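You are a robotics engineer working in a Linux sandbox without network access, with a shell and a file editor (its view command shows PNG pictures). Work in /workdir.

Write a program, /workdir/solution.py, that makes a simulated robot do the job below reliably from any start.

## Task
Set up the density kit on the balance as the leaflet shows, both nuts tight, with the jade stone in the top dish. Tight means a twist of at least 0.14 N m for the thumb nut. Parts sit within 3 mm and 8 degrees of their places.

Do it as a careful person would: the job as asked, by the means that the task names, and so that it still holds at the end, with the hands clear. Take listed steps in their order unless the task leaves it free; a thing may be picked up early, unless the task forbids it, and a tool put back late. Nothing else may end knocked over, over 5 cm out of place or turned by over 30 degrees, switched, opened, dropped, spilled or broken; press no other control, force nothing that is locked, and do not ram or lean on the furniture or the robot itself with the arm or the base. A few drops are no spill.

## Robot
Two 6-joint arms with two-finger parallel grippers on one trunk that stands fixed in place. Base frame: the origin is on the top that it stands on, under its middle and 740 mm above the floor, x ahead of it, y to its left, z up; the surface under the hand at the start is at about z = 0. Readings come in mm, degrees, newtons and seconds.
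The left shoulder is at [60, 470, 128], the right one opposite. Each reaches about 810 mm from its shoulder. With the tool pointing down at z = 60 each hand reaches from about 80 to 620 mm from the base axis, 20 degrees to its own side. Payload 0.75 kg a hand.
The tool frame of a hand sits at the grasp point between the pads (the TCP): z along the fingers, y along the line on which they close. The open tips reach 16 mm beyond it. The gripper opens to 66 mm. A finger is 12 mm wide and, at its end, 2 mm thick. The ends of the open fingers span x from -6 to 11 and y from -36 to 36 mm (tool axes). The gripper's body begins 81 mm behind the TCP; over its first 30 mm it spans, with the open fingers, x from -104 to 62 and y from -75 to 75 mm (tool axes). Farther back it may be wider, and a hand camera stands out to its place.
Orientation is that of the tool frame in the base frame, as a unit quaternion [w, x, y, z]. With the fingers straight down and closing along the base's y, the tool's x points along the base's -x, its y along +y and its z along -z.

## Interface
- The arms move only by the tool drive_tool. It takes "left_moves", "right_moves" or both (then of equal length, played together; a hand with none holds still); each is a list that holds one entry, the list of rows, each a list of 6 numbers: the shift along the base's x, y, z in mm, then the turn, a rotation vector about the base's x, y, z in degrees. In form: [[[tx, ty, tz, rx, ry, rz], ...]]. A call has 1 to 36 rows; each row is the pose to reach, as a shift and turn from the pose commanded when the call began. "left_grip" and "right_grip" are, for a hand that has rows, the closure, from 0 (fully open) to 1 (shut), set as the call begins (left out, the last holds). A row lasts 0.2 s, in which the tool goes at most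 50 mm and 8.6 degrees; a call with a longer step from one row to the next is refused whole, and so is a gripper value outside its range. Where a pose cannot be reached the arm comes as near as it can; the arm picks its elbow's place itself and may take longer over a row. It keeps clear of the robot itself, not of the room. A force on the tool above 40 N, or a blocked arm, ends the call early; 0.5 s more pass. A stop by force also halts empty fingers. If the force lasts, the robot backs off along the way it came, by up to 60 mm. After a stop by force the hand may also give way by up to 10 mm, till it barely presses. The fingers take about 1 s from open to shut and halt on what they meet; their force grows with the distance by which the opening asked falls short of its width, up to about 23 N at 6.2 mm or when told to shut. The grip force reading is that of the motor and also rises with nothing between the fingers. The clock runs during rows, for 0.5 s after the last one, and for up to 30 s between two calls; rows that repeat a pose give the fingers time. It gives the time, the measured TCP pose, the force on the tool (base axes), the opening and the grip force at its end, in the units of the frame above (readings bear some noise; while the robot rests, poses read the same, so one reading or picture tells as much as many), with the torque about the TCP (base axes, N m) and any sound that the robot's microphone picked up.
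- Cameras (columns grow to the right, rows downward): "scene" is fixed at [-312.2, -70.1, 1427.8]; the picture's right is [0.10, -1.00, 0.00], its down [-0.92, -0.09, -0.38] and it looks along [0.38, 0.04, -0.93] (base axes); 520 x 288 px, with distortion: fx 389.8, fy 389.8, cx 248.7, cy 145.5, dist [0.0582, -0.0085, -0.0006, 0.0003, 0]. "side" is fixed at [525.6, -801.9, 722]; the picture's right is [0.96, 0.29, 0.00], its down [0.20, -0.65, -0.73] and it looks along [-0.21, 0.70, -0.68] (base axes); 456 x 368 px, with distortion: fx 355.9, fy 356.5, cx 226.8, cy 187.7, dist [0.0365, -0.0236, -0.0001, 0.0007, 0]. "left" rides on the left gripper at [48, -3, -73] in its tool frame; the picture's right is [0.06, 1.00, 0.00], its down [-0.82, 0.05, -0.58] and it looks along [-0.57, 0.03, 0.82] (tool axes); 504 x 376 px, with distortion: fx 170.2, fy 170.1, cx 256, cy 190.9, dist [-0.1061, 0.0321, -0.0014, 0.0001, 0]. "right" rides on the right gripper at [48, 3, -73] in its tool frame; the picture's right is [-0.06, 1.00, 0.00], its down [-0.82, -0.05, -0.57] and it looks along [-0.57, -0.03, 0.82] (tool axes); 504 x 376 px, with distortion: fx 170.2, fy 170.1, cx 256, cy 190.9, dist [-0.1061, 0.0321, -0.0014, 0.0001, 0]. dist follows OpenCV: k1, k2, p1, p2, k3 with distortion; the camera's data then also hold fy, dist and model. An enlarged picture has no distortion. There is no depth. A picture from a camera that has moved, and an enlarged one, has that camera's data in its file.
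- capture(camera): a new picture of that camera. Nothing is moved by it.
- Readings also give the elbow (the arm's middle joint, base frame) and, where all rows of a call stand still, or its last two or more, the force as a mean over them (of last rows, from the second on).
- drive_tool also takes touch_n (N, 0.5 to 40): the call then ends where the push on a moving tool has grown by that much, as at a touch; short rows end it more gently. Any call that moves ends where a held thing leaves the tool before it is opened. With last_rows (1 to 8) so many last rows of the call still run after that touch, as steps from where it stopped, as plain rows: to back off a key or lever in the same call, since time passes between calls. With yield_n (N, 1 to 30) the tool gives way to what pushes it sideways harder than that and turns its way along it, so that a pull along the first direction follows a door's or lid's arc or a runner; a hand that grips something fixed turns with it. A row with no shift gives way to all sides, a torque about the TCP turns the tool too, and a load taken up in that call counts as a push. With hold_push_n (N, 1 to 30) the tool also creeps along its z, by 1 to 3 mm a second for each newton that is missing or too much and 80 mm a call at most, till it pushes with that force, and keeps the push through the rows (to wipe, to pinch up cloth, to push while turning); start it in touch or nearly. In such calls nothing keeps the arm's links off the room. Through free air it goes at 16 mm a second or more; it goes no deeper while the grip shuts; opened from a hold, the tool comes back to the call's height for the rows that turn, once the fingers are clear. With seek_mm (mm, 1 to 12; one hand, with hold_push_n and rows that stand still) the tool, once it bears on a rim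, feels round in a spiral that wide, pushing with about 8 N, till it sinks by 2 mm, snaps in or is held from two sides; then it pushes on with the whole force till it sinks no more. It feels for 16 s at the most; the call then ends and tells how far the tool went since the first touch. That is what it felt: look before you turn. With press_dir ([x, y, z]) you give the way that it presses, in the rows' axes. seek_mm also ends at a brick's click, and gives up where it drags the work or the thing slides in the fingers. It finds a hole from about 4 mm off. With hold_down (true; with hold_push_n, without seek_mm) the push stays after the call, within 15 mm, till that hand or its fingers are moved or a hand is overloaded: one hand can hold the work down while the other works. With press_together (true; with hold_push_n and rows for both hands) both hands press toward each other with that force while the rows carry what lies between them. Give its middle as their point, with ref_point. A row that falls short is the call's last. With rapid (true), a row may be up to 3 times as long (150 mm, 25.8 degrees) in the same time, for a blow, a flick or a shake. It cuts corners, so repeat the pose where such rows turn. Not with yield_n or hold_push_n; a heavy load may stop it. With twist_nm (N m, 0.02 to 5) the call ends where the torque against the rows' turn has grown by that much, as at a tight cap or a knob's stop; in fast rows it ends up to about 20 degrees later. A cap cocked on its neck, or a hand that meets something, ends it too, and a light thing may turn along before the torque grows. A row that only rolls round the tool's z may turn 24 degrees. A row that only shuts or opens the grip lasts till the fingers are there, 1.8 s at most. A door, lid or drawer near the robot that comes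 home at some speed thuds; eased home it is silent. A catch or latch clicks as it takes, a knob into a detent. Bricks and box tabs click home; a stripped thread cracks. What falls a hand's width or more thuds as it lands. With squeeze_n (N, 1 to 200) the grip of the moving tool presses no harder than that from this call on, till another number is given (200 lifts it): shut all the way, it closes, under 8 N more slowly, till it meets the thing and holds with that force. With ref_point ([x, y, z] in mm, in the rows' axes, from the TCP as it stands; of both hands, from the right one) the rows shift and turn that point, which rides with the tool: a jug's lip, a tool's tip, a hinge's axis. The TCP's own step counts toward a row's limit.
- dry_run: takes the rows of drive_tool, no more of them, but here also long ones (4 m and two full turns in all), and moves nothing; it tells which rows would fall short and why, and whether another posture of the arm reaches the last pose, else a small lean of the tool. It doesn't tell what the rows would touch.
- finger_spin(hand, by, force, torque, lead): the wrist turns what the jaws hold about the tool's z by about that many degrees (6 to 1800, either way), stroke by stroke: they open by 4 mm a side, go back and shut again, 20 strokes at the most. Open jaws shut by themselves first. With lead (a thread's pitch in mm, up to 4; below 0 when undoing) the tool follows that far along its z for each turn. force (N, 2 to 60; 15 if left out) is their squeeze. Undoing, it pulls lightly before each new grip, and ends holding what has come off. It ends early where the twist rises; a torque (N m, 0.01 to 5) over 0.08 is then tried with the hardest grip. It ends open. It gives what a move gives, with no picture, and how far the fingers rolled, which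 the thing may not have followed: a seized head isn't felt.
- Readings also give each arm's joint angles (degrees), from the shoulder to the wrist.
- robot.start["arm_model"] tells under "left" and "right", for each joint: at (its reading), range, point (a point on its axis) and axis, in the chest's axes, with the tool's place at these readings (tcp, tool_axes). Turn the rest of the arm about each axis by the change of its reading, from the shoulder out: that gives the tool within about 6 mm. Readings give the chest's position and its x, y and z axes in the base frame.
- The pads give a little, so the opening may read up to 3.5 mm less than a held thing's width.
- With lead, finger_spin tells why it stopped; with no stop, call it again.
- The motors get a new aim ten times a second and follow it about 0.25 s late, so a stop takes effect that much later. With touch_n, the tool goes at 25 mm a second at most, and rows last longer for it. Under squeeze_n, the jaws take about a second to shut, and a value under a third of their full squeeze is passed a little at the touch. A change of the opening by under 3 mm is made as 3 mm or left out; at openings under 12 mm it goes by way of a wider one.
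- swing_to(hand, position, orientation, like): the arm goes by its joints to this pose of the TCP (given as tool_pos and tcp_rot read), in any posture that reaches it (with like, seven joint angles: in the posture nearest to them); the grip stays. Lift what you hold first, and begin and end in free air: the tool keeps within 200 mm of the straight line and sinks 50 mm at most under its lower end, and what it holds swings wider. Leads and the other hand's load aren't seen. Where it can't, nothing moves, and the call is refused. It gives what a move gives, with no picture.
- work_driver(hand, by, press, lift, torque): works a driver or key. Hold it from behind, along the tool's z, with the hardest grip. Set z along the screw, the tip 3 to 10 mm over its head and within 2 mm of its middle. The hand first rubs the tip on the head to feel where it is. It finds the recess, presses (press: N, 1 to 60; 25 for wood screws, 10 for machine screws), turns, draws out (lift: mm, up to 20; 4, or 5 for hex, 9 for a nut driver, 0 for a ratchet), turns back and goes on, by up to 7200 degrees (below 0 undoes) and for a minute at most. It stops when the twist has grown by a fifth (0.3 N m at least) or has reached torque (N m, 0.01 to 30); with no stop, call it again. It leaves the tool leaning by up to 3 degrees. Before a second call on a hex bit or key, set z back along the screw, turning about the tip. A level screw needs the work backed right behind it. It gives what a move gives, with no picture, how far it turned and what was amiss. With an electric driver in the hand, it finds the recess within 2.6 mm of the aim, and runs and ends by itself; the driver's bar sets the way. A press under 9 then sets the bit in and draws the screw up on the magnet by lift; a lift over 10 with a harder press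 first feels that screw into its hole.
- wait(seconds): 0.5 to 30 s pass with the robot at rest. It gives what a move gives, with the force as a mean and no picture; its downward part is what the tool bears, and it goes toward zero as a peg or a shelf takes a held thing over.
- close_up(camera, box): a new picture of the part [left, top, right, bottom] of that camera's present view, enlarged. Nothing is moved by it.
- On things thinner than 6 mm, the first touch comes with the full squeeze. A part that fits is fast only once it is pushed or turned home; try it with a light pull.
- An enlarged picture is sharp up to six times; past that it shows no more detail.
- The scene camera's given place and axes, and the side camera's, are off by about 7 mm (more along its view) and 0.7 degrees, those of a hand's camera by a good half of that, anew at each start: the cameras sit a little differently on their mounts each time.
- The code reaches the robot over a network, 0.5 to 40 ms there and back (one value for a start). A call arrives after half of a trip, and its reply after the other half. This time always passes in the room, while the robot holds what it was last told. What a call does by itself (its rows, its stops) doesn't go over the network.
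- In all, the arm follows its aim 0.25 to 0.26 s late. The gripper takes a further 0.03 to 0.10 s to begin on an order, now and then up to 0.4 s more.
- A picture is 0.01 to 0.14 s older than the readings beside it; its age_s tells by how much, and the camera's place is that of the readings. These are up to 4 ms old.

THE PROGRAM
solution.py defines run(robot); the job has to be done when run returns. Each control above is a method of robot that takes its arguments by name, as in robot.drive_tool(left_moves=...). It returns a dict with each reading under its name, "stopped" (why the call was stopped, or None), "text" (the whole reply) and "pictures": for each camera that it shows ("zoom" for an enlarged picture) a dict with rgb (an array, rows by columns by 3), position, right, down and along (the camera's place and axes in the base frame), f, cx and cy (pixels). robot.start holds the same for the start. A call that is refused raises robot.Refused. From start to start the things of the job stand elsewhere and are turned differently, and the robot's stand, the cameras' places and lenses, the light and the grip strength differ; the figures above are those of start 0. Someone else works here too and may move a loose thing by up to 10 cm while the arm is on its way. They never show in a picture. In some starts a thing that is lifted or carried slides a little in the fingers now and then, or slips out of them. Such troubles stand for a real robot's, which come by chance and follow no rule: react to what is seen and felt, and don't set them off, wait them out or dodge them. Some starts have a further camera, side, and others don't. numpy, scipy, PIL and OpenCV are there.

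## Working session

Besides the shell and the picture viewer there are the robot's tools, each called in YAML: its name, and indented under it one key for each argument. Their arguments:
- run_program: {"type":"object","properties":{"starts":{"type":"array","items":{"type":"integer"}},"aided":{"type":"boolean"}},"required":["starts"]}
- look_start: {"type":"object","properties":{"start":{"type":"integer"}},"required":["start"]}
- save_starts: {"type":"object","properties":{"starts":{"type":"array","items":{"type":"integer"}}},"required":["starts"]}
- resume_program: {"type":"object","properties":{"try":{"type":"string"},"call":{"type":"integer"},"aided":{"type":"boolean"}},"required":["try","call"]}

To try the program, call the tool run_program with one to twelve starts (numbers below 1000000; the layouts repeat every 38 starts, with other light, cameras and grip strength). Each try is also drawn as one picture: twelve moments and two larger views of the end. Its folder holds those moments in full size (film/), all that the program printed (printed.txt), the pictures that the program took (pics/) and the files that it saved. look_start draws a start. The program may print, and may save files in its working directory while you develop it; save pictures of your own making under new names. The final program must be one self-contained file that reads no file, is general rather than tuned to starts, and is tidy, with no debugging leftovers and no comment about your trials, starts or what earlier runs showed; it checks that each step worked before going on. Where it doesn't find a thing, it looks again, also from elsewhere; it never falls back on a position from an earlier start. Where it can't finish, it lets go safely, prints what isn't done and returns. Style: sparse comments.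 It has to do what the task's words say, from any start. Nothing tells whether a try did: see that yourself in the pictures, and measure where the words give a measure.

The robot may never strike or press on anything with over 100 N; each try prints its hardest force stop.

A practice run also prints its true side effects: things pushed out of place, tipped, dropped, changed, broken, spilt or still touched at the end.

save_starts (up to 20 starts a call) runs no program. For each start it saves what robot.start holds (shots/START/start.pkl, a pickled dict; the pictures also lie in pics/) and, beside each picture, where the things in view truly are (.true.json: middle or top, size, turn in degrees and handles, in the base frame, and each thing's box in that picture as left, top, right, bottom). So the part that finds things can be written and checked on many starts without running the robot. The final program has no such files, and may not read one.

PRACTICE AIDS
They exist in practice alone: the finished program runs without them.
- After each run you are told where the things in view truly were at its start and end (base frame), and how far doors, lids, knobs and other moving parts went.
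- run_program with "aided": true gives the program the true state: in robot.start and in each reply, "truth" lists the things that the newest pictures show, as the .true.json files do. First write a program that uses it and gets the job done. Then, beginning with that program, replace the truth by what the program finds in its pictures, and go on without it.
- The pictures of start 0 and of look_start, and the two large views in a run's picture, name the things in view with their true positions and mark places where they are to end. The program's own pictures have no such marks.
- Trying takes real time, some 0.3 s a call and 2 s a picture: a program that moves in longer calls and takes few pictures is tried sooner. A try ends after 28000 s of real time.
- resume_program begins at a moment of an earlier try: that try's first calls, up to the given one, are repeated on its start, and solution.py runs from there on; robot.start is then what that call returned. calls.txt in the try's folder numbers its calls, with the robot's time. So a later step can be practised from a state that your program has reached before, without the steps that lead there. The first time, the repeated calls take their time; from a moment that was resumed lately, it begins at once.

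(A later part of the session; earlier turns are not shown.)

```bash
cd /workdir && cat src/h_job.py
```

```text
# ---------------------------------------------------------------- the job
def step(name, base, seat, gate, slack, short=0.0, lift=45):
    """The hand sets the part down short of its seat by short. From gate above that it is in a hole with that slack."""
    return SimpleNamespace(name=name, base=base, seat=seat, gate=gate, slack=slack, short=short, lift=lift)


THREAD, PITCH = 4.8, 0.8
FULL_TURN = 360 * THREAD / PITCH
NUT_SQUEEZE = 24  # the fingers slip before the twist overloads the frame's pin
STEPS = [
    step('collar', 'balance', shift(z=41.5), 22.5, 0.9),
    step('frame', 'balance', shift(z=53), 11, 0.8),
    step('weight', 'frame', shift(79.7, 0, 12), 11, 0.9),
    step('weight', 'frame', shift(-79.7, 0, 12), 11, 0.9),
    step('bridge', 'balance', shift(z=36.5), 5, 0.5),
    step('beaker', 'bridge', shift(z=39), 6, 1.0),
    step('post', 'bridge', shift(0, -43.1, 39), 16, 0.35),
    step('thermometer', 'post', shift(0, 25, 9.6), 68, 0.9, lift=80),
    step('bar', 'frame', shift(z=129), 22, 0.7),
    step('nut', 'frame', shift(50, 0, 139), 12 - THREAD, 0.7, THREAD),
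    step('nut', 'frame', shift(-50, 0, 139), 12 - THREAD, 0.7, THREAD),
    step('hanger', 'bar', shift(z=-92), 102, 1.5, lift=112),
    step('dish', 'hanger', shift(z=112), 7, 0.8),
    step('jade', 'dish', shift(z=11.5), 3, 3.5, 3.5),
]
STORED = {
    'thermometer': step('thermometer', 'holder', shift(-5, -6, 60), 68, 0.9),
    'hanger': step('hanger', 'holder', shift(52, -6, 26), 102, 1.5),
}
TIPS = (4, 0, 12)
GRID = np.mgrid[-3:3.1:0.25, -3:3.1:0.25].reshape(2, -1).T
ROCKING = spread(0.3, 0.3, 0.4, 2.5, 2.5, 1)
ASTRAY = spread(2, 2, 2, 3, 3, 3)


class Job:
    def __init__(self, robot):
        self.robot, self.belief = robot, Belief()
        self.arms = [Arm(robot, self.belief, side) for side in ('left', 'right')]
        names = ['balance', 'holder', 'leaflet'] + [s.name for s in STEPS]
        self.things = [Thing(self.belief, name) for name in names]
        for name, s in STORED.items():
            self.the(name).put(self.the('holder'), s.seat, spread(1, 1, 0.4, 1, 1, 0.1))
            self.the(name).located = True
        self.eyes = Eyes(robot, self.belief, self.arms, self.things)
        self.plan = Planner(self.arms, self.things)
        self.placed, self.last, self.ready, self.inspected = {}, self.arms[0], False, False

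    def the(self, name):
        return next(t for t in self.things if t.name == name)

    # ------------------------------------------------------------ moving about
    @staticmethod
    def moving(arm, stopped):
        if stopped:
            raise Trouble('the %s arm was stopped: %s' % (arm.side, stopped))

    def go(self, arm, T, **options):
        self.moving(arm, arm.follow(*self.plan.way(arm, T), **options))

    def slide(self, arm, T, pace=0.4, **options):
        self.moving(arm, arm.follow(arm.line(T), pace, **options))

    def hop(self, arm, T, rise, free=True):
        self.moving(arm, arm.hop(T, rise, free))

    def back_off(self, arm, height):
        """Straight up, as far as the arm reaches."""
        for T in (raised(arm.hand.pose, share * height) for share in (1, 0.7, 0.45, 0.2)):
            if arm.joints(T) is not None:
                return self.slide(arm, T)

    def rise(self):
        """Both hands up over all that may stand on the table."""
        for arm in self.arms:
            for q in self.plan.above(arm, arm.q, 210 - arm.hand.pose[2, 3]) if arm.hand.pose[2, 3] < 190 else ():
                self.go(arm, fk(arm.base, q), rest=0)

    def park(self, arm):
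        T = shift(300, 480 * arm.sign - 20, 300) @ ry(175)
        if norm(diff(T, arm.hand.pose)[:3]) > 30 and not arm.held:
            self.go(arm, T, rest=0)

    def use(self, arm):
        self.park(self.plan.other(arm))
        self.last = arm

    def view(self, arm, point, distance, taken=(), floor=0):
        """Bring the hand's camera to see the point; gives the tool's pose, or None."""
        T = self.plan.view(arm, point, distance, taken, floor)[1]
        if T is not None:
            self.use(arm)
            self.go(arm, T)
        return T

    # ------------------------------------------------------------ finding
    def learn_arm(self, arm):
        """Learn the camera's place on the hand, then the joints' offsets from views of the balance."""
        for width in (26, 66):
            arm.grip(width)
            self.eyes.calibrate(arm)
        balance, taken, good = self.the('balance'), [], 0
        floor = 0 if all(t.found for t in self.things) else 175
        for distance in (260, 220, 190, 190, 240):
            T = self.view(arm, apply(balance.pose, (0, -15, 42)), distance, taken, floor) if good < 3 else None
            if T is not None:
                taken.append(T)
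                good += bool(self.eyes.match(balance, self.eyes.picture(arm, bounds(balance, 15)), arm))
        if not good:
            balance.located = False
            raise Trouble('the %s hand does not see the balance' % arm.side)
        arm.known = True

    def look_at(self, point, distance, points, odds, floor=0):
        """Bring the empty hand that sees most of the points, by their odds, before the point; gives that arm or None."""
        best = NEVER, None, None
        for arm in [a for a in self.arms if not a.held]:
            cost, T = self.plan.view(arm, point, distance, (), floor,
                                     lambda T: 10 * odds @ self.eyes.sees(arm, T, points) / odds.sum())
            best = min(best, (cost + (arm is not self.last), T, arm), key=lambda b: b[0])
        _, T, arm = best
        if arm:
            self.use(arm)
            arm.grip(66)
            self.go(arm, T)
        return arm

    def look_closely(self, thing):
        points = (bounds(thing) + thing.middle) / 2
        return self.look_at(thing.middle, 130 + np.ptp(points, axis=0).max(), points, np.ones(len(points)))

    def examine(self, thing):
        """Tell from near by how a fallen thing lies."""
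        arm, middle, points = self.look_closely(thing), thing.middle, bounds(thing, 22)
        if arm:
            dud = thing.name, thing.pose[:3, 3]
            self.lose(thing)
            self.eyes.search(arm, (middle[:2] - 20, middle[:2] + 20), self.eyes.picture(arm, points))
            self.eyes.duds += [dud] * (not thing.found)

    def search(self, wanted, near=None):
        """Look for the things until they are found: round the point near first, then all over the table."""
        self.eyes.expect(near)
        for k in range(13):
            if all(t.found for t in wanted):
                break
            self.rise()
            if k in (0 if near is None else 2, 8):
                for arm in self.arms:
                    self.park(arm)
                self.eyes.search(self.eyes, TABLE)
            else:
                point, odds = self.eyes.likeliest()
                arm = self.look_at(point, 340, PLACES, odds, 190)
                if arm:
                    self.eyes.search(arm, (point[:2] - 190, point[:2] + 190))
            for thing in wanted:
                if thing.found and thing.fell:
                    self.examine(thing)

    def seek(self, thing, s):
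        """Find a part: in a seat over which it was lost, or on the table."""
        last = thing.pose
        for home in [h for h in (s, STORED.get(s.name)) if h and thing.fell]:
            base, seat = self.seat_of(home)
            if base.found and norm((base.pose @ seat - last)[:2, 3]) < 25:
                thing.put(base, seat @ shift(z=home.short), spread(1, 1, 1.5, 1, 1, 0.1))
                thing.located = True
                arm = self.look_closely(thing)
                if arm and self.see(arm, thing, 2):
                    return
                thing.put(None, last, np.eye(6))
                self.lose(thing)
        root = thing.root if thing.located else thing
        self.search([root], root.middle if root.pose[:2, 3].any() else None)

    def lose(self, thing, fell=False):
        thing.hang_on(None)
        thing.located, thing.fell, thing.turned, thing.firm = False, thing.fell or fell, 0.0, 0

    # ------------------------------------------------------------ looking
    def see(self, arm, thing, doubt=0.0):
        """Look at a thing that stands somewhere, perhaps up to some times doubt (mm) off where it is believed."""
        margin = 4 + 2.5 * (doubt + np.sqrt(np.diag(self.belief.doubt(thing, arm.camera))[:3].max()))
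        pic = self.eyes.picture(arm, bounds(thing, margin))
        wider = spread(doubt, doubt, 0.7 * doubt, 1, 1, doubt / 2) if doubt else None
        if thing.parent in self.things:
            self.eyes.match(thing.parent, pic, arm, wider)
        return self.eyes.match(thing, pic, arm, wider)

    def see_held(self, arm, pic=None, jolt=1):
        """Find how the held thing sits between the fingers, in which it may slide and pivot."""
        thing = arm.held
        pads = shift(4, 0, 10)
        thing.loosen(about(thing.local, pads, spread(0.1, 0.02, 0.1, 0.05, 0.25 * jolt, 0.05)))
        pic = pic or self.eyes.picture(arm, bounds(thing, 8))
        seen = self.eyes.match(thing, pic, arm, about(thing.local, pads, spread(2, 0.2, 2, 1, 5, 1)))
        if seen is False:
            wider = about(thing.local, pads, spread(4, 0.3, 4, 1.5, 12, 1.5))
            if thing.name == 'frame':
                wider += about(thing.local, pose(pads[:3, 3], thing.local[:3, :3]), spread(0, 0, 0, 0, 0, 14))
            seen = self.eyes.match(thing, self.eyes.picture(arm, bounds(thing, 30)), arm, wider)
        arm.unseen = 0 if seen else arm.unseen + (seen is False)
        if arm.unseen > 2 or not arm.gripping:
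            raise Trouble('the %s is not seen in the hand' % thing.name)
        return seen

    def see_kit(self, arm, points):
        """Fit the balance and all that is on it in one picture; gives the picture and what fitted."""
        pic, seen = self.eyes.picture(arm, points), {}
        for thing in [self.the('balance'), *self.placed.values()]:
            rocks = thing.name == 'frame'
            if thing.parent:
                thing.loosen(spread(0.03, 0.03, 0.03, *[0.12 if rocks else 0.04] * 3))
            seen[thing] = self.eyes.match(thing, pic, arm, ROCKING if rocks else None)
            if rocks and seen[thing] is False:
                seen[thing] = self.eyes.match(thing, pic, arm, spread(0.5, 0.5, 3, 5, 5, 3))
        return pic, seen

    def see_seat(self, arm, base, seat, s, whole=False, jolt=1):
        """One picture of the held thing where it meets the rim of its seat, and of what is round that."""
        thing = arm.held
        low, high = thing.shape.skin()[1:]
        level = np.clip(s.gate - self.stance(thing, base, seat, s)[1], 0, high[2] - 5)
        reach = np.maximum(high[:2] + 6, 42 if base.name == 'bar' else 26)
        points = [corners(thing.pose, *zip(np.r_[low[:2], level] - 3, np.r_[high[:2] + 3, min(high[2], level + 25)])),
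                  corners(base.pose @ seat, *zip(np.r_[-reach, max(s.gate - 24, -6)], np.r_[reach, s.gate]))]
        if whole:
            points += [bounds(t) for t in (base, thing, base.root)]
        pic, seen = self.see_kit(arm, np.vstack(points))
        if base not in seen:
            seen[base] = self.eyes.match(base, pic, arm)
        self.see_held(arm, pic, jolt)
        return any(seen.values())

    # ------------------------------------------------------------ taking and setting down
    def settle(self, arm, goal, point, limits, tries=5):
        """Hop until the point, carried by the tool, is within the limits of where the tool's pose goal has it."""
        bias = np.zeros(6)
        for attempt in range(tries + 1):
            miss = np.r_[apply(arm.hand.pose, point) - apply(goal, point), diff(arm.hand.pose, goal)[3:]]
            share = np.abs(miss) / limits
            if max(norm(share[:2]), *share[2:]) < 1 + 0.1 * attempt:
                return True
            bias += 0.3 * np.clip(miss, -2, 2) * (attempt > 0)
            if attempt < tries:
                self.hop(arm, moved(goal, -bias), 5)
        return False

    def close_on(self, arm, thing, G, width):
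        arm.grip(0)
        if not width - 5 < arm.width < width + 3:
            raise Trouble('the grip on the %s reads %.1f mm' % (thing.name, arm.width))
        thing.hang_on(arm.hand)
        arm.held, arm.held_width, arm.unseen = thing, arm.width, 0
        A = adjoint(G @ shift(4, 0, 10))
        thing.loosen(A @ spread(0.5, 2, 0.4, 1.5, 1.0, 2 * (thing.kind.period > 0 or G[2, 2] > -0.5)) @ A.T)
        off = untwist(inv(G @ shift(4, 0, 10)) @ inv(thing.local) @ shift(4, 0, 10))
        H = np.linalg.inv(spread(99, 0.25, 99, 0.6, 99, 0.6 if thing.name in ('bar', 'bridge', 'post') else 99))
        self.belief.learn(np.linalg.inv(A) @ self.belief.between(thing, arm.hand), H, H @ off)

    def still_there(self, arm, thing, doubt, blind=False):
        """Make sure of the thing below the hand, or else give it up as moved."""
        seen = self.see(arm, thing, doubt)
        if seen is False or not (seen or blind):
            if self.see(arm, thing, 12):
                return
            self.eyes.duds.append((thing.name, thing.pose[:3, 3]))
            if thing.parent is self.the('holder') and not self.see(arm, thing.parent):
                thing = thing.parent
            self.lose(thing)
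            raise Trouble('the %s is not where it was' % thing.name)

    def pick(self, arm, thing, G, width, lift, spare=18):
        self.use(arm)
        arm.grip(min(66, width + spare))
        self.go(arm, raised(thing.pose @ G, 45))
        self.still_there(arm, thing, 7)
        arm.misses.append(thing.pose @ G)
        for height in (24, 7):
            if norm((thing.pose @ G - arm.hand.pose)[:2, 3]) > 20:
                raise Trouble('the %s has been moved' % thing.name)
            self.slide(arm, raised(thing.pose @ G, height))
            self.still_there(arm, thing, 0, True)
            if height > 10:
                self.settle(arm, raised(thing.pose @ G, height), TIPS, (3.5, 3.5, 6, 2, 2, 2))
        self.slide(arm, thing.pose @ G, 0.2)
        self.settle(arm, thing.pose @ G, TIPS, (1.5, 1.5, 1.1, 1.5, 1.5, 1.5))
        if norm((thing.pose @ G - arm.hand.pose)[:3, 3]) > 4.5:
            raise Trouble('the %s hand does not get at the %s' % (arm.side, thing.name))
        home = thing.pose
        self.close_on(arm, thing, G, width)
        arm.misses.pop()
        self.draw_out(arm, home, 0, lift)

    def draw_out(self, arm, home, start, end):
        """Lift the held thing along the axis of the pose home, keeping its foot on that axis."""
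        thing = arm.held
        for height in np.linspace(start, end, int(np.ceil((end - start) / 45)) + 1)[1:]:
            self.slide(arm, raised(home, height) @ inv(thing.local))
            self.see_held(arm)
            if thing.name == 'hanger' and 60 < height < 85:
                self.settle(arm, raised(home, height) @ inv(thing.local), thing.local[:3, 3], (1.5, 1.5, 4, 2, 2, 4))
< truncated lines 306-431 >
...  resists = a > 0 and arm.twist > 0.09 or nut.firm
            end = min(span, a + max(FULL_TURN - 50 - nut.turned, 6 if resists else 13))
            nut.turned += self.swivel(arm, X, H, a, end, free=False)
            a = end
            if nut.turned > 0.9 * FULL_TURN and arm.gripping:
                # The reading includes the wrist's friction. The fingers may slip before the higher ones are reached.
                nut.firm += (arm.twist > 0.24) + (arm.twist > (0.2 if nut.turned < FULL_TURN + 200 else 0.175))
        return a

    def screw(self, arm, base, seat, G):
        """Run the held nut down its thread stroke by stroke, and tighten it."""
        nut = arm.held
        nut.hang_on(base)
        arm.held = None
        for _ in range(60):
            X = base.pose @ seat @ pose((inv(seat) @ nut.local)[:3, 3])
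            span = self.plan.arc(arm, nut, X, G, 36)
            arm.grip(0, NUT_SQUEEZE)
            turned = self.stroke(arm, nut, X, span)
            if nut.tight:
                self.slide(arm, raised(arm.hand.pose, -1.5), 0.2, free=False)
            arm.relax()
            arm.grip(36)
            depth = THREAD * min(nut.turned / FULL_TURN, 1)
            nut.put(base, seat @ shift(z=-depth), spread(0.25, 0.25, 0.5, 0.5, 0.5, 0.1))
            if nut.tight:
                return self.back_off(arm, 30)
            if span < 20 or nut.turned > 2 * FULL_TURN:
                break
            self.swivel(arm, nut.pose, G, turned, 0)
            pic, _ = self.see_kit(arm, corners(nut.pose, (-35, 35), (-25, 25), (-12, 20)))
            if not self.eyes.match(nut, pic, arm, spread(1, 1, 1.5, 1, 1, 0.1)):
                raise Trouble('the nut is not seen on its stud')
            self.settle(arm, base.pose @ seat @ pose((inv(seat) @ nut.local)[:3, 3]) @ G, TIPS, (1.5, 1.5, 1.4, 1.5, 1.5, 3))
        raise Trouble('the nut does not get tight')

    def regrip(self, nut, base, seats):
        """Take hold of a nut that is on its thread already."""
        ends = self.plan.strokes(nut, [base.pose @ X for X in seats], nut.kind.grips, 45, 12)
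        if not ends:
            raise Trouble('no grip turns the nut')
        (arm, i), (_, k) = min(ends.items(), key=lambda e: e[1][0] + nut.kind.grips[e[0][1]][2])
        nut.relabel(rz(yaw_of(inv(nut.local) @ seats[k])))
        self.pick(arm, nut, *nut.kind.grips[i][:2], 0)
        return arm, nut.kind.grips[i][0], seats[k]

    # ------------------------------------------------------------ one part from its place to its seat
    def seat_of(self, s):
        base, seat = self.the(s.base), s.seat
        if s.name == 'post' and apply(base.on(self.the('balance')), seat[:3, 3])[1] > 0:
            seat = rz(180) @ seat
        return base, seat

    def hand_over(self, giver, X, G, width):
        taker, thing = self.plan.other(giver), giver.held
        taker.grip(min(66, width + 14))
        self.go(giver, X @ inv(thing.local))
        self.see_held(giver)
        self.go(taker, thing.pose @ G @ shift(z=-60))
        try:
            for back in (28, 14, 0):
                seen = self.see(taker, thing, 3 * (back > 20))
                if not seen and back < 20:
                    raise Trouble('the %s hand does not see the %s' % (taker.side, thing.name))
                self.slide(taker, thing.pose @ G @ shift(z=-back))
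            self.see(taker, thing)
            self.settle(taker, thing.pose @ G, TIPS, (1.3, 1.3, 1.3, 1.2, 1.2, 1.2))
            self.close_on(taker, thing, G, width)
            giver.held = None
        finally:
            empty = taker if giver.held else giver
            empty.grip(min(66, (width if giver.held else giver.width) + 15))
            self.slide(empty, empty.hand.pose @ shift(z=-50))
            self.use(self.plan.other(empty))
        self.see_held(taker)

    def fetch(self, thing, base, seats, s):
        """Get the thing into a hand that can set it on one of the seats; gives that arm, the grip and the seat."""
        grips, upright = thing.kind.grips, thing.pose[2, 2] > 0.8
        finish = self.plan.strokes if s.name == 'nut' else self.plan.holds
        ends = finish(thing, [base.pose @ X for X in seats], grips, s.gate + 22, 12)
        onward = {key: cost + grips[key[1]][2] for key, (cost, _) in ends.items()}
        takes, lift = (grips, s.lift) if upright else (self.plan.takes(thing), 45)
        if not upright:
            ways = self.plan.rightings(thing, takes, onward)
            onward = {key: way[0] for key, way in ways.items()}
        for spare in (18, 18, 8, 8):
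            turns = thing.turns()
            starts = self.plan.holds(thing, [thing.pose @ S for S in turns], takes, lift, spare)
            cost, key = min(((starts[k][0] + onward[k], k) for k in starts if k in onward), default=(NEVER, None),
                            key=lambda c: c[0])
            spot = None
            if cost > min(onward.values(), default=0) + 4 and thing.parent is None:
                first = {k: c + takes[k[1]][2] / 2 for k, (c, _) in starts.items()}
                other, via, X = self.plan.stopover(thing, takes, first, onward)
                if other + 2 < cost:
                    key, spot = via, X
            if key is None:
                continue
            (arm, i), (G, width, _) = key, takes[key[1]]
            thing.relabel(turns[starts[key][1]])
            self.pick(arm, thing, G, width, lift, spare)
            if spot is not None:
                self.put_down(arm, spot)
                continue
            if not upright:
                _, i, spin, X = ways[key]
                if X is None:
                    self.stow(arm)
                    raise Trouble('the %s had to be stood up' % thing.name)
                thing.relabel(spin)
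                self.hand_over(arm, X @ spin, *grips[i][:2])
                arm = self.plan.other(arm)
            return arm, grips[i][0], seats[ends[arm, i][1]]
        if thing.parent is None:
            self.eyes.duds.append((thing.name, thing.pose[:3, 3]))
            self.lose(thing)
        raise Trouble('no grip brings the %s to its place' % thing.name)

    def in_hand(self, thing, base, seats, s):
        """As fetch, for a thing that is held already; one that is held unfitly is put down."""
        for arm in self.arms:
            if arm.held is thing:
                self.see_held(arm)
                grip = inv(thing.local), arm.width, 0
                finish = self.plan.strokes if s.name == 'nut' else self.plan.holds
                end = finish(thing, [base.pose @ X for X in seats], [grip], s.gate + 22, 12).get((arm, 0))
                if end:
                    return arm, grip[0], seats[end[1]]
                self.stow(arm)
                raise Trouble('the %s had to be put down' % thing.name)
        return None

    def in_place(self, thing, s, leeway=0.0):
        base, seat = self.seat_of(s)
        T = inv(seat) @ thing.on(base)
        low, high = thing.shape.skin()[1:]
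        miss = apply(T, (low + high) / 2) - (low + high) / 2 if not thing.kind.period else T[:3, 3]
        turned = abs(wrap(yaw_of(T), thing.kind.period)) if thing.kind.period else 0
        return norm(miss[:2]) < 2 + s.slack and abs(miss[2]) < 2.5 + leeway and max(angle(T[:3, 2], UP), turned) < 7.5

    def covered(self, thing):
        """Whether a later part sits on the thing, which then cannot have gone."""
        return any(t.parent is thing or thing.name == 'collar' != t.name for t in self.placed.values())

    def confirm(self, arm, thing, s, leeway=0.0):
        """See the part in its place, if need be from other sides too."""
        taken, ever = [], False
        for k in range(4):
            pic, _ = self.see_kit(arm, bounds(thing, 25))
            seen = self.eyes.match(thing, pic, arm, ASTRAY * (1 + 3 * k))
            if seen and self.in_place(thing, s, leeway):
                return
            ever = ever or seen
            taken.append(arm.hand.pose)
            if k == 3 or self.view(arm, bounds(thing).mean(0), 170, taken) is None:
                break
        if not ever and not self.covered(thing):
            self.lose(thing, True)
        raise Trouble('the %s is not in its place' % thing.name)

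    def centre(self, arm, stone, s):
        """Nudge the stone to the middle of the dish by closing the fingers half way, just over the rim."""
        base, seat = self.seat_of(s)
        for _ in range(4):
            x, y, _ = (inv(seat) @ stone.on(base))[:3, 3]
            grips = [seat @ grasp((0, 0, 7), 6.5, np.degrees(np.arctan2(y, x)) + a + skew, tilt)
                     for skew in (0, -20, 20) for a in (-90, 90) for tilt in (0, 10, 20, 30)]
            k = self.plan.best_pose(arm, [base.pose @ G for G in grips], np.eye(4), 34, 30, self.plan.obstacles(arm, [stone, base]))[1]
            if np.hypot(x, y) < 1.9 or k is None:
                return
            arm.grip(34)
            self.go(arm, raised(base.pose @ grips[k], 25))
            for height in (8, 0):
                self.see_kit(arm, bounds(stone, 25))
                self.settle(arm, raised(base.pose @ grips[k], height), TIPS, (0.8, 0.8, 0.7, 2, 2, 4))
            arm.grip(21, 3)
            arm.grip(34)
            stone.put(base, seat, spread(1.5, 1.5, 0.3, 0.5, 0.5, 0.1))
            self.back_off(arm, 30)
            self.confirm(arm, stone, s)

    def part_for(self, s):
        """Of the parts of that name, the one on the seat, or else the one on the seat's side of the table."""
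        base, seat = self.seat_of(s)
        goal = (base.pose @ seat)[:3, 3]
        side = min(self.arms, key=lambda arm: norm(goal - arm.base))
        spare = [t for t in self.things if t.name == s.name and t not in self.placed.values()]
        return min(spare, key=lambda t: (t.parent not in self.eyes.hands, not t.found, norm(t.pose[:3, 3] - goal) > 30,
                                         norm(t.pose[:3, 3] - side.base)))

    def mount(self, k):
        s = STEPS[k]
        if not self.part_for(s).found:
            self.seek(self.part_for(s), s)
        thing, (base, seat) = self.part_for(s), self.seat_of(s)
        if not thing.found:
            thing.fell = True
            raise Trouble('the %s is not to be found' % s.name)
        seats = [seat @ S @ shift(z=s.short) for S in thing.kind.turns]
        if thing.parent is base and self.in_place(thing, s, s.short):
            arm = self.last
            if s.name == 'nut' and not thing.tight:
                arm, G, start = self.regrip(thing, base, seats)
        else:
            arm, G, start = self.in_hand(thing, base, seats, s) or self.fetch(thing, base, seats, s)
            self.insert(arm, base, start, s)
        if s.name == 'nut' and arm.held:
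            self.screw(arm, base, start, G)
        elif arm.held:
            self.let_go(arm, base, start @ shift(z=-s.short), s.slack)
        self.confirm(arm, thing, s)
        if s.name == 'jade':
            self.centre(arm, thing, s)
        self.placed[k] = thing

    # ------------------------------------------------------------ when something has gone wrong
    def stow(self, arm):
        """Set the held thing down where it is safe."""
        thing, G = arm.held, inv(arm.held.local)
        arm.unseen, obstacles = -9, self.plan.obstacles(arm, [thing])
        if thing.name in STORED:
            s, holder = STORED[thing.name], self.the('holder')
            seats = [s.seat @ S for S in thing.kind.turns]
            k = self.plan.best_pose(arm, [holder.pose @ X for X in seats], G, opening(arm.width), 45, obstacles)[1]
            if k is not None:
                self.insert(arm, holder, seats[k], s)
                return self.let_go(arm, holder, seats[k], s.slack)
        for rests, drop in ((thing.kind.rests, 0), (thing.kind.falls, 0), (thing.kind.rests + [np.eye(4)], 8)):
            X = self.plan.stand(arm, thing, G, arm.width, sorted(rests, key=lambda R: -R[2, :3] @ thing.pose[2, :3]), drop)
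            if X is not None:
                self.put_down(arm, X)
                return self.lose(thing, True)
        raise Trouble('there is no place to put the %s down' % thing.name)

    def clear_hands(self, stow=True):
        for arm in self.arms:
            if arm.held and not arm.gripping:
                self.lose(arm.held, True)
                arm.held = None
            if arm.held and stow:
                self.stow(arm)
            elif not arm.held and arm.hand.pose[2, 3] < 260:
                arm.grip(max(arm.width, min(arm.held_width + 14, 66)))
                for q in self.plan.above(arm, arm.q, 25):
                    arm.follow(self.plan.sample(arm, [arm.q, q]), 0.4, free=False)

    # ------------------------------------------------------------ the whole
    def prepare(self):
        self.search([self.the('balance')])
        if not self.the('balance').found:
            raise Trouble('the balance is not to be found')
        for arm in self.arms:
            if not arm.known:
                self.learn_arm(arm)
        self.search(self.things)
        self.ready = True

    def inspect(self):
        """Look the finished kit over; a part that is seen out of its place counts as not done."""
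        arm = self.last
        self.view(arm, apply(self.the('balance').pose, (0, 0, 130)), 210)
        pic, seen = self.see_kit(arm, np.vstack([bounds(t, 10) for t in self.placed.values()]))
        for k, thing in list(self.placed.items()):
            if seen[thing] is False and not self.covered(thing) or not self.in_place(thing, STEPS[k]):
                del self.placed[k]
                self.confirm(arm, thing, STEPS[k])
                self.placed[k] = thing
        self.inspected = True

    def left_to_do(self):
        return [k for k in range(len(STEPS)) if k not in self.placed]

    def advance(self):
        if not self.ready:
            self.prepare()
        elif self.left_to_do():
            self.mount(self.left_to_do()[0])
        else:
            self.inspect()

    def attempt(self, action):
        try:
            action()
            return True
        except (Trouble, self.robot.Refused, np.linalg.LinAlgError) as trouble:
            print('Trouble:', trouble)
            return False

    def work(self):
        failures = 0
        for _ in range(4 * len(STEPS)):
            if self.inspected or failures > 6:
                break
            if failures:
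                self.attempt(lambda: self.clear_hands(stow=failures % 3 == 0))
            failures = 0 if self.attempt(self.advance) else failures + 1
        if failures:
            self.attempt(self.clear_hands)
        for arm in self.arms:
            self.attempt(lambda: self.park(arm))


def run(robot):
    job = Job(robot)
    job.work()
    left = [STEPS[k].name for k in job.left_to_do()]
    print('Not done: ' + ', '.join(left) if left else 'The density kit is set up.')
```

```bash
cd /workdir && sed -n 304,434p src/h_job.py
```

```text
            if thing.name == 'hanger' and 60 < height < 85:
                self.settle(arm, raised(home, height) @ inv(thing.local), thing.local[:3, 3], (1.5, 1.5, 4, 2, 2, 4))

    def let_go(self, arm, base, seat=None, slack=0.0):
        thing = arm.held
        arm.relax()
        thing.hang_on(base)
        # A hard grip that is opened at once flicks light things away.
        arm.grip(0, 3)
        arm.held = None
        arm.grip(min(66, arm.width + 13))
        if seat is not None:
            thing.put(base, seat, spread(slack / 2, slack / 2, 0.5, 0.5, 0.5, 1))
        self.back_off(arm, 30)

    def put_down(self, arm, X):
        thing = arm.held
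        self.go(arm, raised(X, 40) @ inv(thing.local))
        self.see_held(arm)
        self.slide(arm, raised(X, 5) @ inv(thing.local))
        self.settle(arm, raised(X, 5) @ inv(thing.local), TIPS, (4, 4, 3, 1.2, 1.2, 4))
        self.slide(arm, raised(X, -2.5) @ inv(thing.local), 0.2, free=False, rest=1)
        self.let_go(arm, None)
        thing.loosen(about(thing.pose, pose(thing.pose[:3, 3]), spread(1.5, 1.5, 2, 2, 2, 2)))
        self.belief.pin(thing, None, moved(X, diff(thing.pose, X) * (1, 1, 0, 0, 0, 1)), (5, 5, 5, 5, 5, 5))

    # ------------------------------------------------------------ fitting a part into its seat
    @staticmethod
    def stance(thing, base, seat, s):
        """How the thing misses its seat at the level of the rim, and its height over the seat."""
        T = inv(seat) @ thing.on(base)
        x, y, _ = apply(T, (0, 0, np.clip(s.gate - T[2, 3], 0, s.gate)))
        return np.array([x, y, 0, 0, 0, yaw_of(T) * (thing.kind.period > 0)]), T[2, 3]

    @staticmethod
    def over(arm, base, seat, height, aside=np.zeros(6)):
        """The tool's pose that has the held thing at the height over its seat."""
        return base.pose @ seat @ shift(z=height) @ twist(aside) @ inv(arm.held.local)

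    def sink(self, arm, base, seat, s, aside):
        """Lower the held thing in its hole as far as it goes; gives the height left."""
        now, stride = self.stance(arm.held, base, seat, s)[1], 6
        for _ in range(10):
            goal = self.over(arm, base, seat, max(now - stride, -1.5 if now < 8 else 3), aside)
            self.slide(arm, goal, 0.25, free=False, rest=1)
            before, now = now, self.stance(arm.held, base, seat, s)[1]
            if now < 0.8 or now > before - 1.5:
                break
            stride = min(2 * stride, 25)
        self.see_seat(arm, base, seat, s)
        return self.stance(arm.held, base, seat, s)[1]

    def touch_rim(self, thing, base, seat, s):
        """Take in that the held thing bears on the rim of its seat."""
        T = inv(seat) @ thing.on(base)
        self.belief.pin(thing, base, seat @ raised(T, s.gate - T[2, 3]), (99, 99, 0.8, 99, 99, 99))

    def tap(self, arm, base, seat, s):
        """Tap the held thing onto its seat, learning from each miss where the arm lands and where the hole is."""
        level, bias, odds, aloft, deep = s.gate, np.zeros(6), None, True, 0
        for k in range(26):
            if odds is None:
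                odds = (1 + (GRID ** 2).sum(1) / 0.7) ** -2.2
            aside = np.r_[max(GRID, key=lambda p: odds @ np.exp(-((GRID - p) ** 2).sum(1) / 0.7)), 0, 0, 0, 0]
            low = level + 3 if aloft else max(level - 4.5, -2)
            self.hop(arm, self.over(arm, base, seat, low, aside - bias), max(level + 4 - low, 5), aloft)
            self.see_seat(arm, base, seat, s, whole=k % 9 == 8, jolt=1 if aloft else 3)
            miss, now = self.stance(arm.held, base, seat, s)
            if not aloft and (now < level - 2 or now < 1.5) and norm(miss[:2]) < s.slack + 2.5:
                level = now if now < 0.8 else self.sink(arm, base, seat, s, aside - bias)
                if level < 1.5:
                    return True
                odds = None
                continue
            deep += max(level, now) < min(0.35 * s.gate, 5.5)
            if deep == 2:
                return True
            if not aloft and level == s.gate and -1.5 < now - level < 6:
                self.touch_rim(arm.held, base, seat, s)
                miss, _ = self.stance(arm.held, base, seat, s)
            gain = 0.5 if k == 0 else max(0.4, 0.8 - 0.1 * k)
            bias += gain * np.clip(miss - aside, -2.5, 2.5)
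            if not aloft:
                odds = odds * (1 - 0.7 * np.exp(-((GRID - miss[:2]) ** 2).sum(1) / (2 * s.slack ** 2)))
            aloft = level > s.gate - 2 and norm((miss - aside)[:2]) > 1.6 + 0.1 * k
        return False

    def insert(self, arm, base, seat, s):
        thing = arm.held
        self.go(arm, self.over(arm, base, seat, s.gate + 22))
        if not self.see_seat(arm, base, seat, s, whole=True, jolt=4):
            self.find_again(arm, base.root)
            self.go(arm, self.over(arm, base, seat, s.gate + 22))
        self.see_seat(arm, base, seat, s)
        self.slide(arm, self.over(arm, base, seat, s.gate + 6), 0.3)
        if s.name == 'jade':
            for height in (4, 0):
                self.see_seat(arm, base, seat, s)
                self.settle(arm, self.over(arm, base, seat, height), TIPS, (0.9, 0.9, 0.8, 2, 2, 4))
        elif not self.tap(arm, base, seat, s):
            arm.misses.append(self.over(arm, base, seat, 0))
            self.draw_out(arm, base.pose @ seat, self.stance(thing, base, seat, s)[1], s.gate + 22)
            raise Trouble('the %s does not go in' % thing.name)

    def find_again(self, arm, thing):
        """Follow the balance or the holder, with all that is on it, when it has been moved."""
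        for owner in (arm, self.eyes):
            if self.eyes.match(thing, self.eyes.picture(owner, bounds(thing, 100)), owner, spread(35, 35, 1, 0, 0, 10)):
                return
        raise Trouble('the %s is not where it was' % thing.name)

    # ------------------------------------------------------------ the nuts
    def swivel(self, arm, X, H, start, end, **options):
        """Turn the tool, at H on the pose X, clockwise down the thread; gives how far it went."""
        before, path = arm.hand.pose, [arm.q]
        for a in np.linspace(start, end, int(abs(end - start) / 5) + 2)[1:]:
            q = ik(arm.base, X @ shift(z=-PITCH * a / 360) @ rz(-a) @ H, path[-1])
            if q is None:
                break
            path.append(q)
        arm.follow(path, **options)
        return wrap(-yaw_of(arm.hand.pose @ inv(before)) - 155) + 155

    def stroke(self, arm, nut, X, span):
        """One clockwise stroke, in short steps where the nut may come home; gives how far it went."""
        H, a = inv(X) @ arm.hand.pose, 0
        while a < span and arm.gripping and not nut.tight:
            resists = a > 0 and arm.twist > 0.09 or nut.firm
            end = min(span, a + max(FULL_TURN - 50 - nut.turned, 6 if resists else 13))
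            nut.turned += self.swivel(arm, X, H, a, end, free=False)
            a = end
```

```bash
cd /workdir && cat src/f_plan.py
```

```text
# ---------------------------------------------------------------- choosing postures, grips and ways
FOREARM = Shape()
FOREARM.rod(38, -30, 320)
NEVER = 1e3


def opening(width):
    return min(66.0, width + 18)


def strain(arm, q):
    """How awkward the posture is."""
    if q is None or q[2] < 28 or not 14 < q[4] < 121 or abs(q[3]) > 115 or abs(q[5]) > 165 or q[2] > 168:
        return NEVER
    swing = max(300 * np.sin(np.radians(q[1] + a)) * np.sin(np.radians(q[0])) + extra for a, extra in ((0, -10), (11.2, 0)))
    if arm.side == 'left' and swing > 65 or abs(q[0]) > 125:
        return NEVER
    return (max(0, 62 - q[2]) / 22) ** 2 + (max(0, 35 - q[4], q[4] - 105) / 14) ** 2 + (q[3] / 80) ** 2 + (q[5] / 170) ** 4


class Planner:
    def __init__(self, arms, things):
        self.arms, self.things = arms, things

    def other(self, arm):
        return self.arms[arm is self.arms[0]]

    def obstacles(self, arm, skip=(), partner=False):
        out = [(s, np.eye(4)) for s in ROOM]
        out += [(t.shape, t.pose) for t in self.things if t.found and t not in skip and t is not arm.held]
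        if partner:
            other = self.other(arm)
            out += other.parts + [(FOREARM, chain(other.base, other.q)[2])]
        return out

    @staticmethod
    def room(parts, obstacles, limit):
        for a, A in parts:
            for b, B in obstacles:
                limit = gap(a, A, b, B, limit)
                if limit <= 0:
                    return limit
        return limit

    def crowding(self, arm, T, width, rise, obstacles):
        """How tight it is for the gripper at the pose T and on the way straight up from it."""
        body, fingers = 20.0, 6.0
        for height in np.linspace(0, rise, int(rise / 30) + 2):
            parts = gripper(raised(T, height), width)
            body = self.room(parts[:1], obstacles, body)
            fingers = self.room([(s, raised(S, 5 * (height == 0))) for s, S in parts[1:]], obstacles, fingers)
            if body < 5 or fingers < 2:
                return NEVER
        if self.room([(FOREARM, chain(arm.base, arm.joints(T))[2])], obstacles, 20) < 20:
            return NEVER
        return ((20 - body) / 9) ** 2 + ((6 - fingers) / 2.5) ** 2

    @staticmethod
    def effort(arm, T, rise):
        low = strain(arm, ik(arm.base, T))
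        if low == NEVER:
            return NEVER
        failed = sum(max(0, 6 - norm(d[3:]) / 5) for d in (diff(T, S) for S in arm.misses) if norm(d[:3]) < 30)
        return 0.6 * low + 0.4 * strain(arm, ik(arm.base, raised(T, rise))) + failed

    def best_pose(self, arm, poses, G, width, rise, obstacles, limit=50.0):
        """Of the poses of a thing, the cost and index of the best one for the grip G."""
        best = limit, None
        for cost, k in sorted((self.effort(arm, X @ G, rise), k) for k, X in enumerate(poses)):
            if cost >= best[0]:
                break
            cost += self.crowding(arm, poses[k] @ G, width, rise, obstacles)
            if cost < best[0] and not arm.meets_itself(poses[k] @ G):
                best = cost, k
        return best

    def holds(self, thing, poses, grips, rise, spare):
        """For each arm and grip that will do at one of the poses: the cost and the index of that pose."""
        out = {}
        for arm in self.arms:
            obstacles = self.obstacles(arm, [thing])
            for i, (G, width, _) in enumerate(grips):
                cost, k = self.best_pose(arm, poses, G, min(66, width + spare), rise, obstacles, 15.0)
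                if k is not None:
                    out[arm, i] = cost, k
        return out

    def strokes(self, thing, poses, grips, rise, spare):
        """As holds, for poses in a ring round a thread: the start of the longest clockwise stroke."""
        out = {}
        for arm in self.arms:
            obstacles = self.obstacles(arm, [thing])
            for i, (G, width, _) in enumerate(grips):
                joints = [ik(arm.base, X @ G) for X in poses]
                good = [self.effort(arm, X @ G, 14) < 3 and self.crowding(arm, X @ G, width + spare, 14, obstacles) < 4
                        for X in poses]
                for k, X in enumerate(poses):
                    n = 0
                    while n < 22 and good[k - n] and good[k - n - 1] and norm(joints[k - n] - joints[k - n - 1]) < 45:
                        n += 1
                    cost = 24 / max(n, 1) + self.effort(arm, X @ G, rise) / 2 if n > 1 else NEVER
                    if cost < out.get((arm, i), (20,))[0]:
                        out[arm, i] = cost, k
        return out

    def arc(self, arm, thing, X, G, width):
        """How far the tool, at G on the thing's pose X, can turn clockwise about the thing's axis."""
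        obstacles, q = self.obstacles(arm, [thing]), ik(arm.base, X @ G)
        for a in range(5, 330, 5):
            T = X @ rz(-a) @ G
            q = ik(arm.base, T, q)
            if strain(arm, q) > 3.5 or self.crowding(arm, T, width, 0, obstacles) > 5:
                break
        return a - 5

    def spots(self, thing, arms, count=10):
        """Free places on the table, those first that the arms reach with ease."""
        P = apply(lying(thing.shape, pose(R=thing.pose[:3, :3])), thing.shape.skin()[0])
        pad = Shape()
        pad.rod(np.hypot(P[:, 0], P[:, 1]).max() + 25, 1, 60)
        obstacles = self.obstacles(arms[0], [thing])[1:]
        grid = [(x, y) for x in range(90, 541, 30) for y in range(-420, 421, 30)]
        out = []
        for x, y in sorted(grid, key=lambda p: sum((norm(p - arm.base[:2]) - 380) ** 2 for arm in arms)):
            if all(np.hypot(x - a, y - b) > 50 for a, b in out) and self.room([(pad, shift(x, y))], obstacles, 5) > 4:
                out.append((x, y))
                if len(out) == count:
                    break
        return out

    def stand(self, arm, thing, G, width, rests, drop=0):
        """A pose, as near to one of the rests as the grip G allows, in which to let the thing go on the table."""
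        obstacles, spots = self.obstacles(arm, [thing]), self.spots(thing, [arm])
        for rest in rests:
            steeper = unit(np.cross(UP, (rest @ G)[:3, 2]))
            for lean in (0, 7, 13, 19):
                X = lying(thing.shape, turn(lean * steeper) @ rest)
                poses = [shift(x, y, drop) @ rz(a) @ X for x, y in spots for a in range(0, 360, 30)]
                if self.room(gripper(X @ G, width)[:1], obstacles[:1], 6) + drop > 5.5:
                    k = self.best_pose(arm, poses, G, opening(width), 45, obstacles, 15.0)[1]
                    if k is not None:
                        return poses[k]
        return None

    def stopover(self, thing, grips, first, second):
        """Where to put the thing down so that a hold of first brings it and one of second takes it on.

        Both map (arm, grip index) to a cost."""
        best, rest = (NEVER, None, None), lying(thing.shape, pose(R=thing.pose[:3, :3]))
        yaws = [rz(a) @ rest for a in range(0, 360, 30 if len(thing.turns()) < 3 else 360)]
        for a, b in ((a, b) for a in self.arms for b in self.arms):
            ends = [sorted((c, i) for (arm, i), c in end.items() if arm is mine)[:4] for end, mine in ((first, a), (second, b))]
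            if not all(ends) or ends[0][0][0] + ends[1][0][0] >= best[0]:
                continue
            obstacles = self.obstacles(a, [thing])
            for x, y in self.spots(thing, (a, b)):
                for Y in yaws:
                    poses = [shift(x, y) @ Y @ S for S in thing.turns()]
                    total, legs = 0, []
                    for end, arm, later in ((ends[0], a, ends[1][0][0]), (ends[1], b, 0)):
                        leg = best[0] - total - later, None, None
                        for cost, i in end:
                            if cost < leg[0]:
                                G, width, _ = grips[i]
                                more, k = self.best_pose(arm, poses, G, opening(width), 45, obstacles, min(leg[0] - cost, 15))
                                leg = leg if k is None else (cost + more, i, k)
                        if leg[1] is None:
                            break
                        total += leg[0]
                        legs.append(leg)
                    else:
                        best = total + 0.1, (a, legs[0][1]), poses[legs[0][2]]
        return best

    def takes(self, thing):
        """Grips from above on a thing that does not stand upright."""
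        X, grips = thing.pose, []
        floor = apply(X, thing.shape.skin()[0])[:, 2].min() + 0.8
        for point, axis, width, cost in thing.kind.handles:
            p = apply(X, point)
            for across in (X[:3, axis], -X[:3, axis]):
                for tilt in (-35, -20, 0, 15, 30, 42) if abs(across[2]) < 0.4 else ():
                    T = grasp(p, max(floor, p[2] - 6), np.degrees(np.arctan2(-across[0], across[1])), tilt)
                    G = inv(X) @ pose(p) @ turn(np.degrees(np.cross(T[:3, 1], across))) @ pose(-p) @ T
                    coming = [part for back in (0, 15, 30) for part in gripper(G @ shift(z=-back), width + 10)]
                    if self.room(coming, [(thing.shape, np.eye(4))], 2) > 1:
                        grips.append((G, width, cost + abs(tilt) / 25))
        return grips

    def clash(self, *grips):
        """How awkward two grips on one thing are together, as either hand comes or leaves with its fingers open."""
        least = 10
        for backs in ((0, 0), (0, 1), (1, 0), (0, 12), (12, 0), (0, 28), (28, 0)):
            hands = [gripper(G @ shift(z=-back), w + (14 if back else -1.5)) for (G, w), back in zip(grips, backs)]
            least = self.room(*hands, least)
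            if least < 2.5:
                return NEVER
        return ((10 - least) / 4) ** 2 + ((angle(*[G[:3, 2] for G, _ in grips]) - 95) / 40) ** 2

    def meeting(self, giver, G1, G2, thing):
        """The cost and pose of the thing in the air at which the giver, holding it by G1, offers it for the grip G2."""
        taker, across = self.other(giver), unit(G2[:3, 2] - G1[:3, 2]) * giver.sign
        down = unit(G1[:3, 2] + G2[:3, 2])
        level = inv(pose((G1[:3, 3] + G2[:3, 3]) / 2, np.c_[np.cross(across, -down), across, -down]))
        poses = [shift(x, y, z) @ rz(yaw) @ ry(pitch) @ rx(roll) @ level for x in (220, 320, 400) for y in (-80, 80)
                 for z in (150, 260, 360) for yaw in (-25, 0, 25) for pitch in (-50, -25, 0) for roll in (-15, 15)]
        obstacles = self.obstacles(giver, [thing])
        costs = [strain(giver, ik(giver.base, X @ G1)) + strain(taker, ik(taker.base, X @ G2)) + X[2, 3] / 300 for X in poses]
        for k in np.argsort(costs)[:60]:
            X = poses[k]
            parts = gripper(X @ G1, 66) + gripper(X @ G2, 66) + [(thing.shape, X)]
            if costs[k] < 20 and self.room(parts, obstacles, 40) >= 40:
                return costs[k], X
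        return NEVER, None

    def rightings(self, thing, takes, onward):
        """For each arm and take, the best way on: to stand the thing up, or to pass it to the other arm's grip of onward."""
        spins, grips, out = thing.kind.turns[::1 if thing.kind.period else 6], thing.kind.grips, {}
        for giver in self.arms:
            last = sorted((c, i) for (arm, i), c in onward.items() if arm is not giver)[:9]
            for j, (G, width, first) in enumerate(takes):
                if len(thing.kind.rests) == 1 and G[2, 2] < -0.5:
                    if self.stand(giver, thing, G, width, thing.kind.rests) is not None:
                        out[giver, j] = first + 2, None, None, None
                pairs = [(cost + self.clash((G, width), (S @ grips[i][0], grips[i][1])), i, k)
                         for cost, i in last for k, S in enumerate(spins) if first < 3]
                for cost, i, k in sorted(pairs)[:3]:
                    more, X = self.meeting(giver, G, spins[k] @ grips[i][0], thing) if cost < NEVER else (NEVER, None)
                    if first + cost + more / 2 < out.get((giver, j), (50,))[0]:
                        out[giver, j] = first + cost + more / 2, i, spins[k], X
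        return out

    def view(self, arm, point, distance, taken=(), floor=0, merit=None):
        """The cost and pose from which the hand's camera sees the point, unlike the poses taken."""
        obstacles, options = self.obstacles(arm), []
        for azimuth in range(0, 360, 20):
            for tilt in (-10, 5, 20, 35, 50):
                R = rz(azimuth) @ ry(180 - tilt)
                T = pose(point) @ R @ ry(-12) @ shift(z=-distance) @ ry(12) @ shift(-48, 0, 73)
                alike = sum(max(0, 1 - norm(diff(T, S)[3:]) / 90) for S in taken)
                cost = strain(arm, ik(arm.base, T))
                if cost < NEVER and T[2, 3] > floor:
                    options.append((cost + 6 * alike + (tilt / 70) ** 2 - (merit(T) if merit else 0), T))
        for cost, T in sorted(options, key=lambda o: o[0]):
            if self.room(gripper(T, 66), obstacles, 35) >= 35:
                return cost, T
        return NEVER, None

    def way(self, arm, T):
        """Joint angles along a clear way to the pose T, and the pace at which to go."""
        start, goal = arm.q, ik(arm.base, T)
        if goal is None:
            raise Trouble('the %s arm does not reach that far' % arm.side)
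        obstacles = self.obstacles(arm, partner=True)
        ends = [(fk(arm.base, q)[:3, 3], self.free(arm, q, obstacles, 30)) for q in (start, goal)]

        def clear(q):
            if q is None or strain(arm, q) == NEVER and min(norm(q - start), norm(q - goal)) > 25:
                return False
            p = fk(arm.base, q)[:3, 3]
            need = min([30 - slack] + [room - 3 + 0.15 * max(norm(p - at) - 9 * slack, 0) for at, room in ends])
            return self.free(arm, q, obstacles, max(need, 0.1)) >= need

        def passable(*corners):
            path = self.sample(arm, corners)
            return all(clear(q) for q in path[1::3] + path[2::3] + path[::3])

        z = [p[2] for p, _ in ends]
        overs = [self.above(arm, start, top - z[0]) + self.above(arm, goal, top - z[1])
                 for top in max(z) + np.array([0, 40, 90, 150])]
        for slack in (0, 7, 13):
            for vias in [[]] + overs:
                if passable(start, *vias, goal):
                    return self.sample(arm, [start, *vias, goal]), 1 - slack / 25
        for slack in (7, 13):
            corners = self.explore(start, goal, passable, 70 * slack)
            if corners:
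                return self.sample(arm, corners), 0.7 - slack / 50
        raise Trouble('the %s arm finds no clear way' % arm.side)

    @staticmethod
    def explore(start, goal, passable, rounds):
        """Grow trees of postures from both ends until they meet, then cut the corners that can be cut."""
        chance, trees = np.random.default_rng(rounds), ([[start]], [[goal]])
        low, high = np.minimum(start, goal) - (25, 35, 20, 40, 30, 40), np.maximum(start, goal) + (25, 15, 30, 40, 30, 40)
        for k in range(rounds):
            target = chance.uniform(low, high) if k % 4 < 2 else trees[k % 2][-1][-1] + chance.normal(0, 10, 6)
            for tree, steps in ((trees[k % 2], 1), (trees[1 - k % 2], 20)):
                branch = min(tree, key=lambda b: norm(b[-1] - target))
                for _ in range(steps):
                    q = branch[-1] + (target - branch[-1]) * min(1, 14 / max(norm(target - branch[-1]), 1e-6))
                    if norm(target - branch[-1]) < 1e-3 or not passable(branch[-1], q):
                        break
                    branch = branch + [q]
                    tree.append(branch)
                if steps == 1:
                    first, target = branch, branch[-1]
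            if norm(branch[-1] - target) < 1e-3:
                corners = (first + branch[-2::-1])[::1 - 2 * (k % 2)]
                for _ in range(40):
                    i, j = sorted(chance.integers(0, len(corners), 2))
                    if j > i + 1 and passable(corners[i], corners[j]):
                        del corners[i + 1:j]
                return corners
        return None

    @staticmethod
    def levelled(arm, q):
        """The posture near q in which the held thing leans by 6 degrees at most."""
        X = fk(arm.base, q) @ arm.held.local
        righting = unit(np.cross(X[:3, 2], UP)) * max(angle(X[:3, 2], UP) - 6, 0)
        level = ik(arm.base, moved(X, np.r_[0, 0, 0, righting]) @ inv(arm.held.local), q)
        return level if level is not None and norm(level - q) < 70 else None

    def free(self, arm, q, obstacles, limit):
        F = chain(arm.base, q)
        parts = gripper(F[6], arm.width) + [(FOREARM, F[2])]
        if arm.held:
            parts.append((arm.held.shape, F[6] @ arm.held.local))
        return self.room(parts, obstacles, limit)

    def sample(self, arm, corners):
        path = []
        for a, b in zip(corners, corners[1:]):
            n = int(max(norm(diff(fk(arm.base, a), fk(arm.base, b))[:3]) / 18, np.abs(b - a).max() / 4)) + 1
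            path += list(np.linspace(a, b, n + 1)[1:])
        return [self.levelled(arm, q) for q in path] if arm.held and arm.held.name == 'beaker' and arm.held.pose[2, 2] > 0.9 else path

    @staticmethod
    def above(arm, q, height):
        """A list of one posture that much higher, or of none."""
        T = fk(arm.base, q)
        inward = unit(np.r_[arm.base[:2] - T[:2, 3], 0])
        for pull in (0, 20, 45, 75, 110, 150, -40, -90):
            up = ik(arm.base, pose(pull * inward) @ raised(T, height))
            if strain(arm, up) < NEVER:
                return [up]
        return []
```

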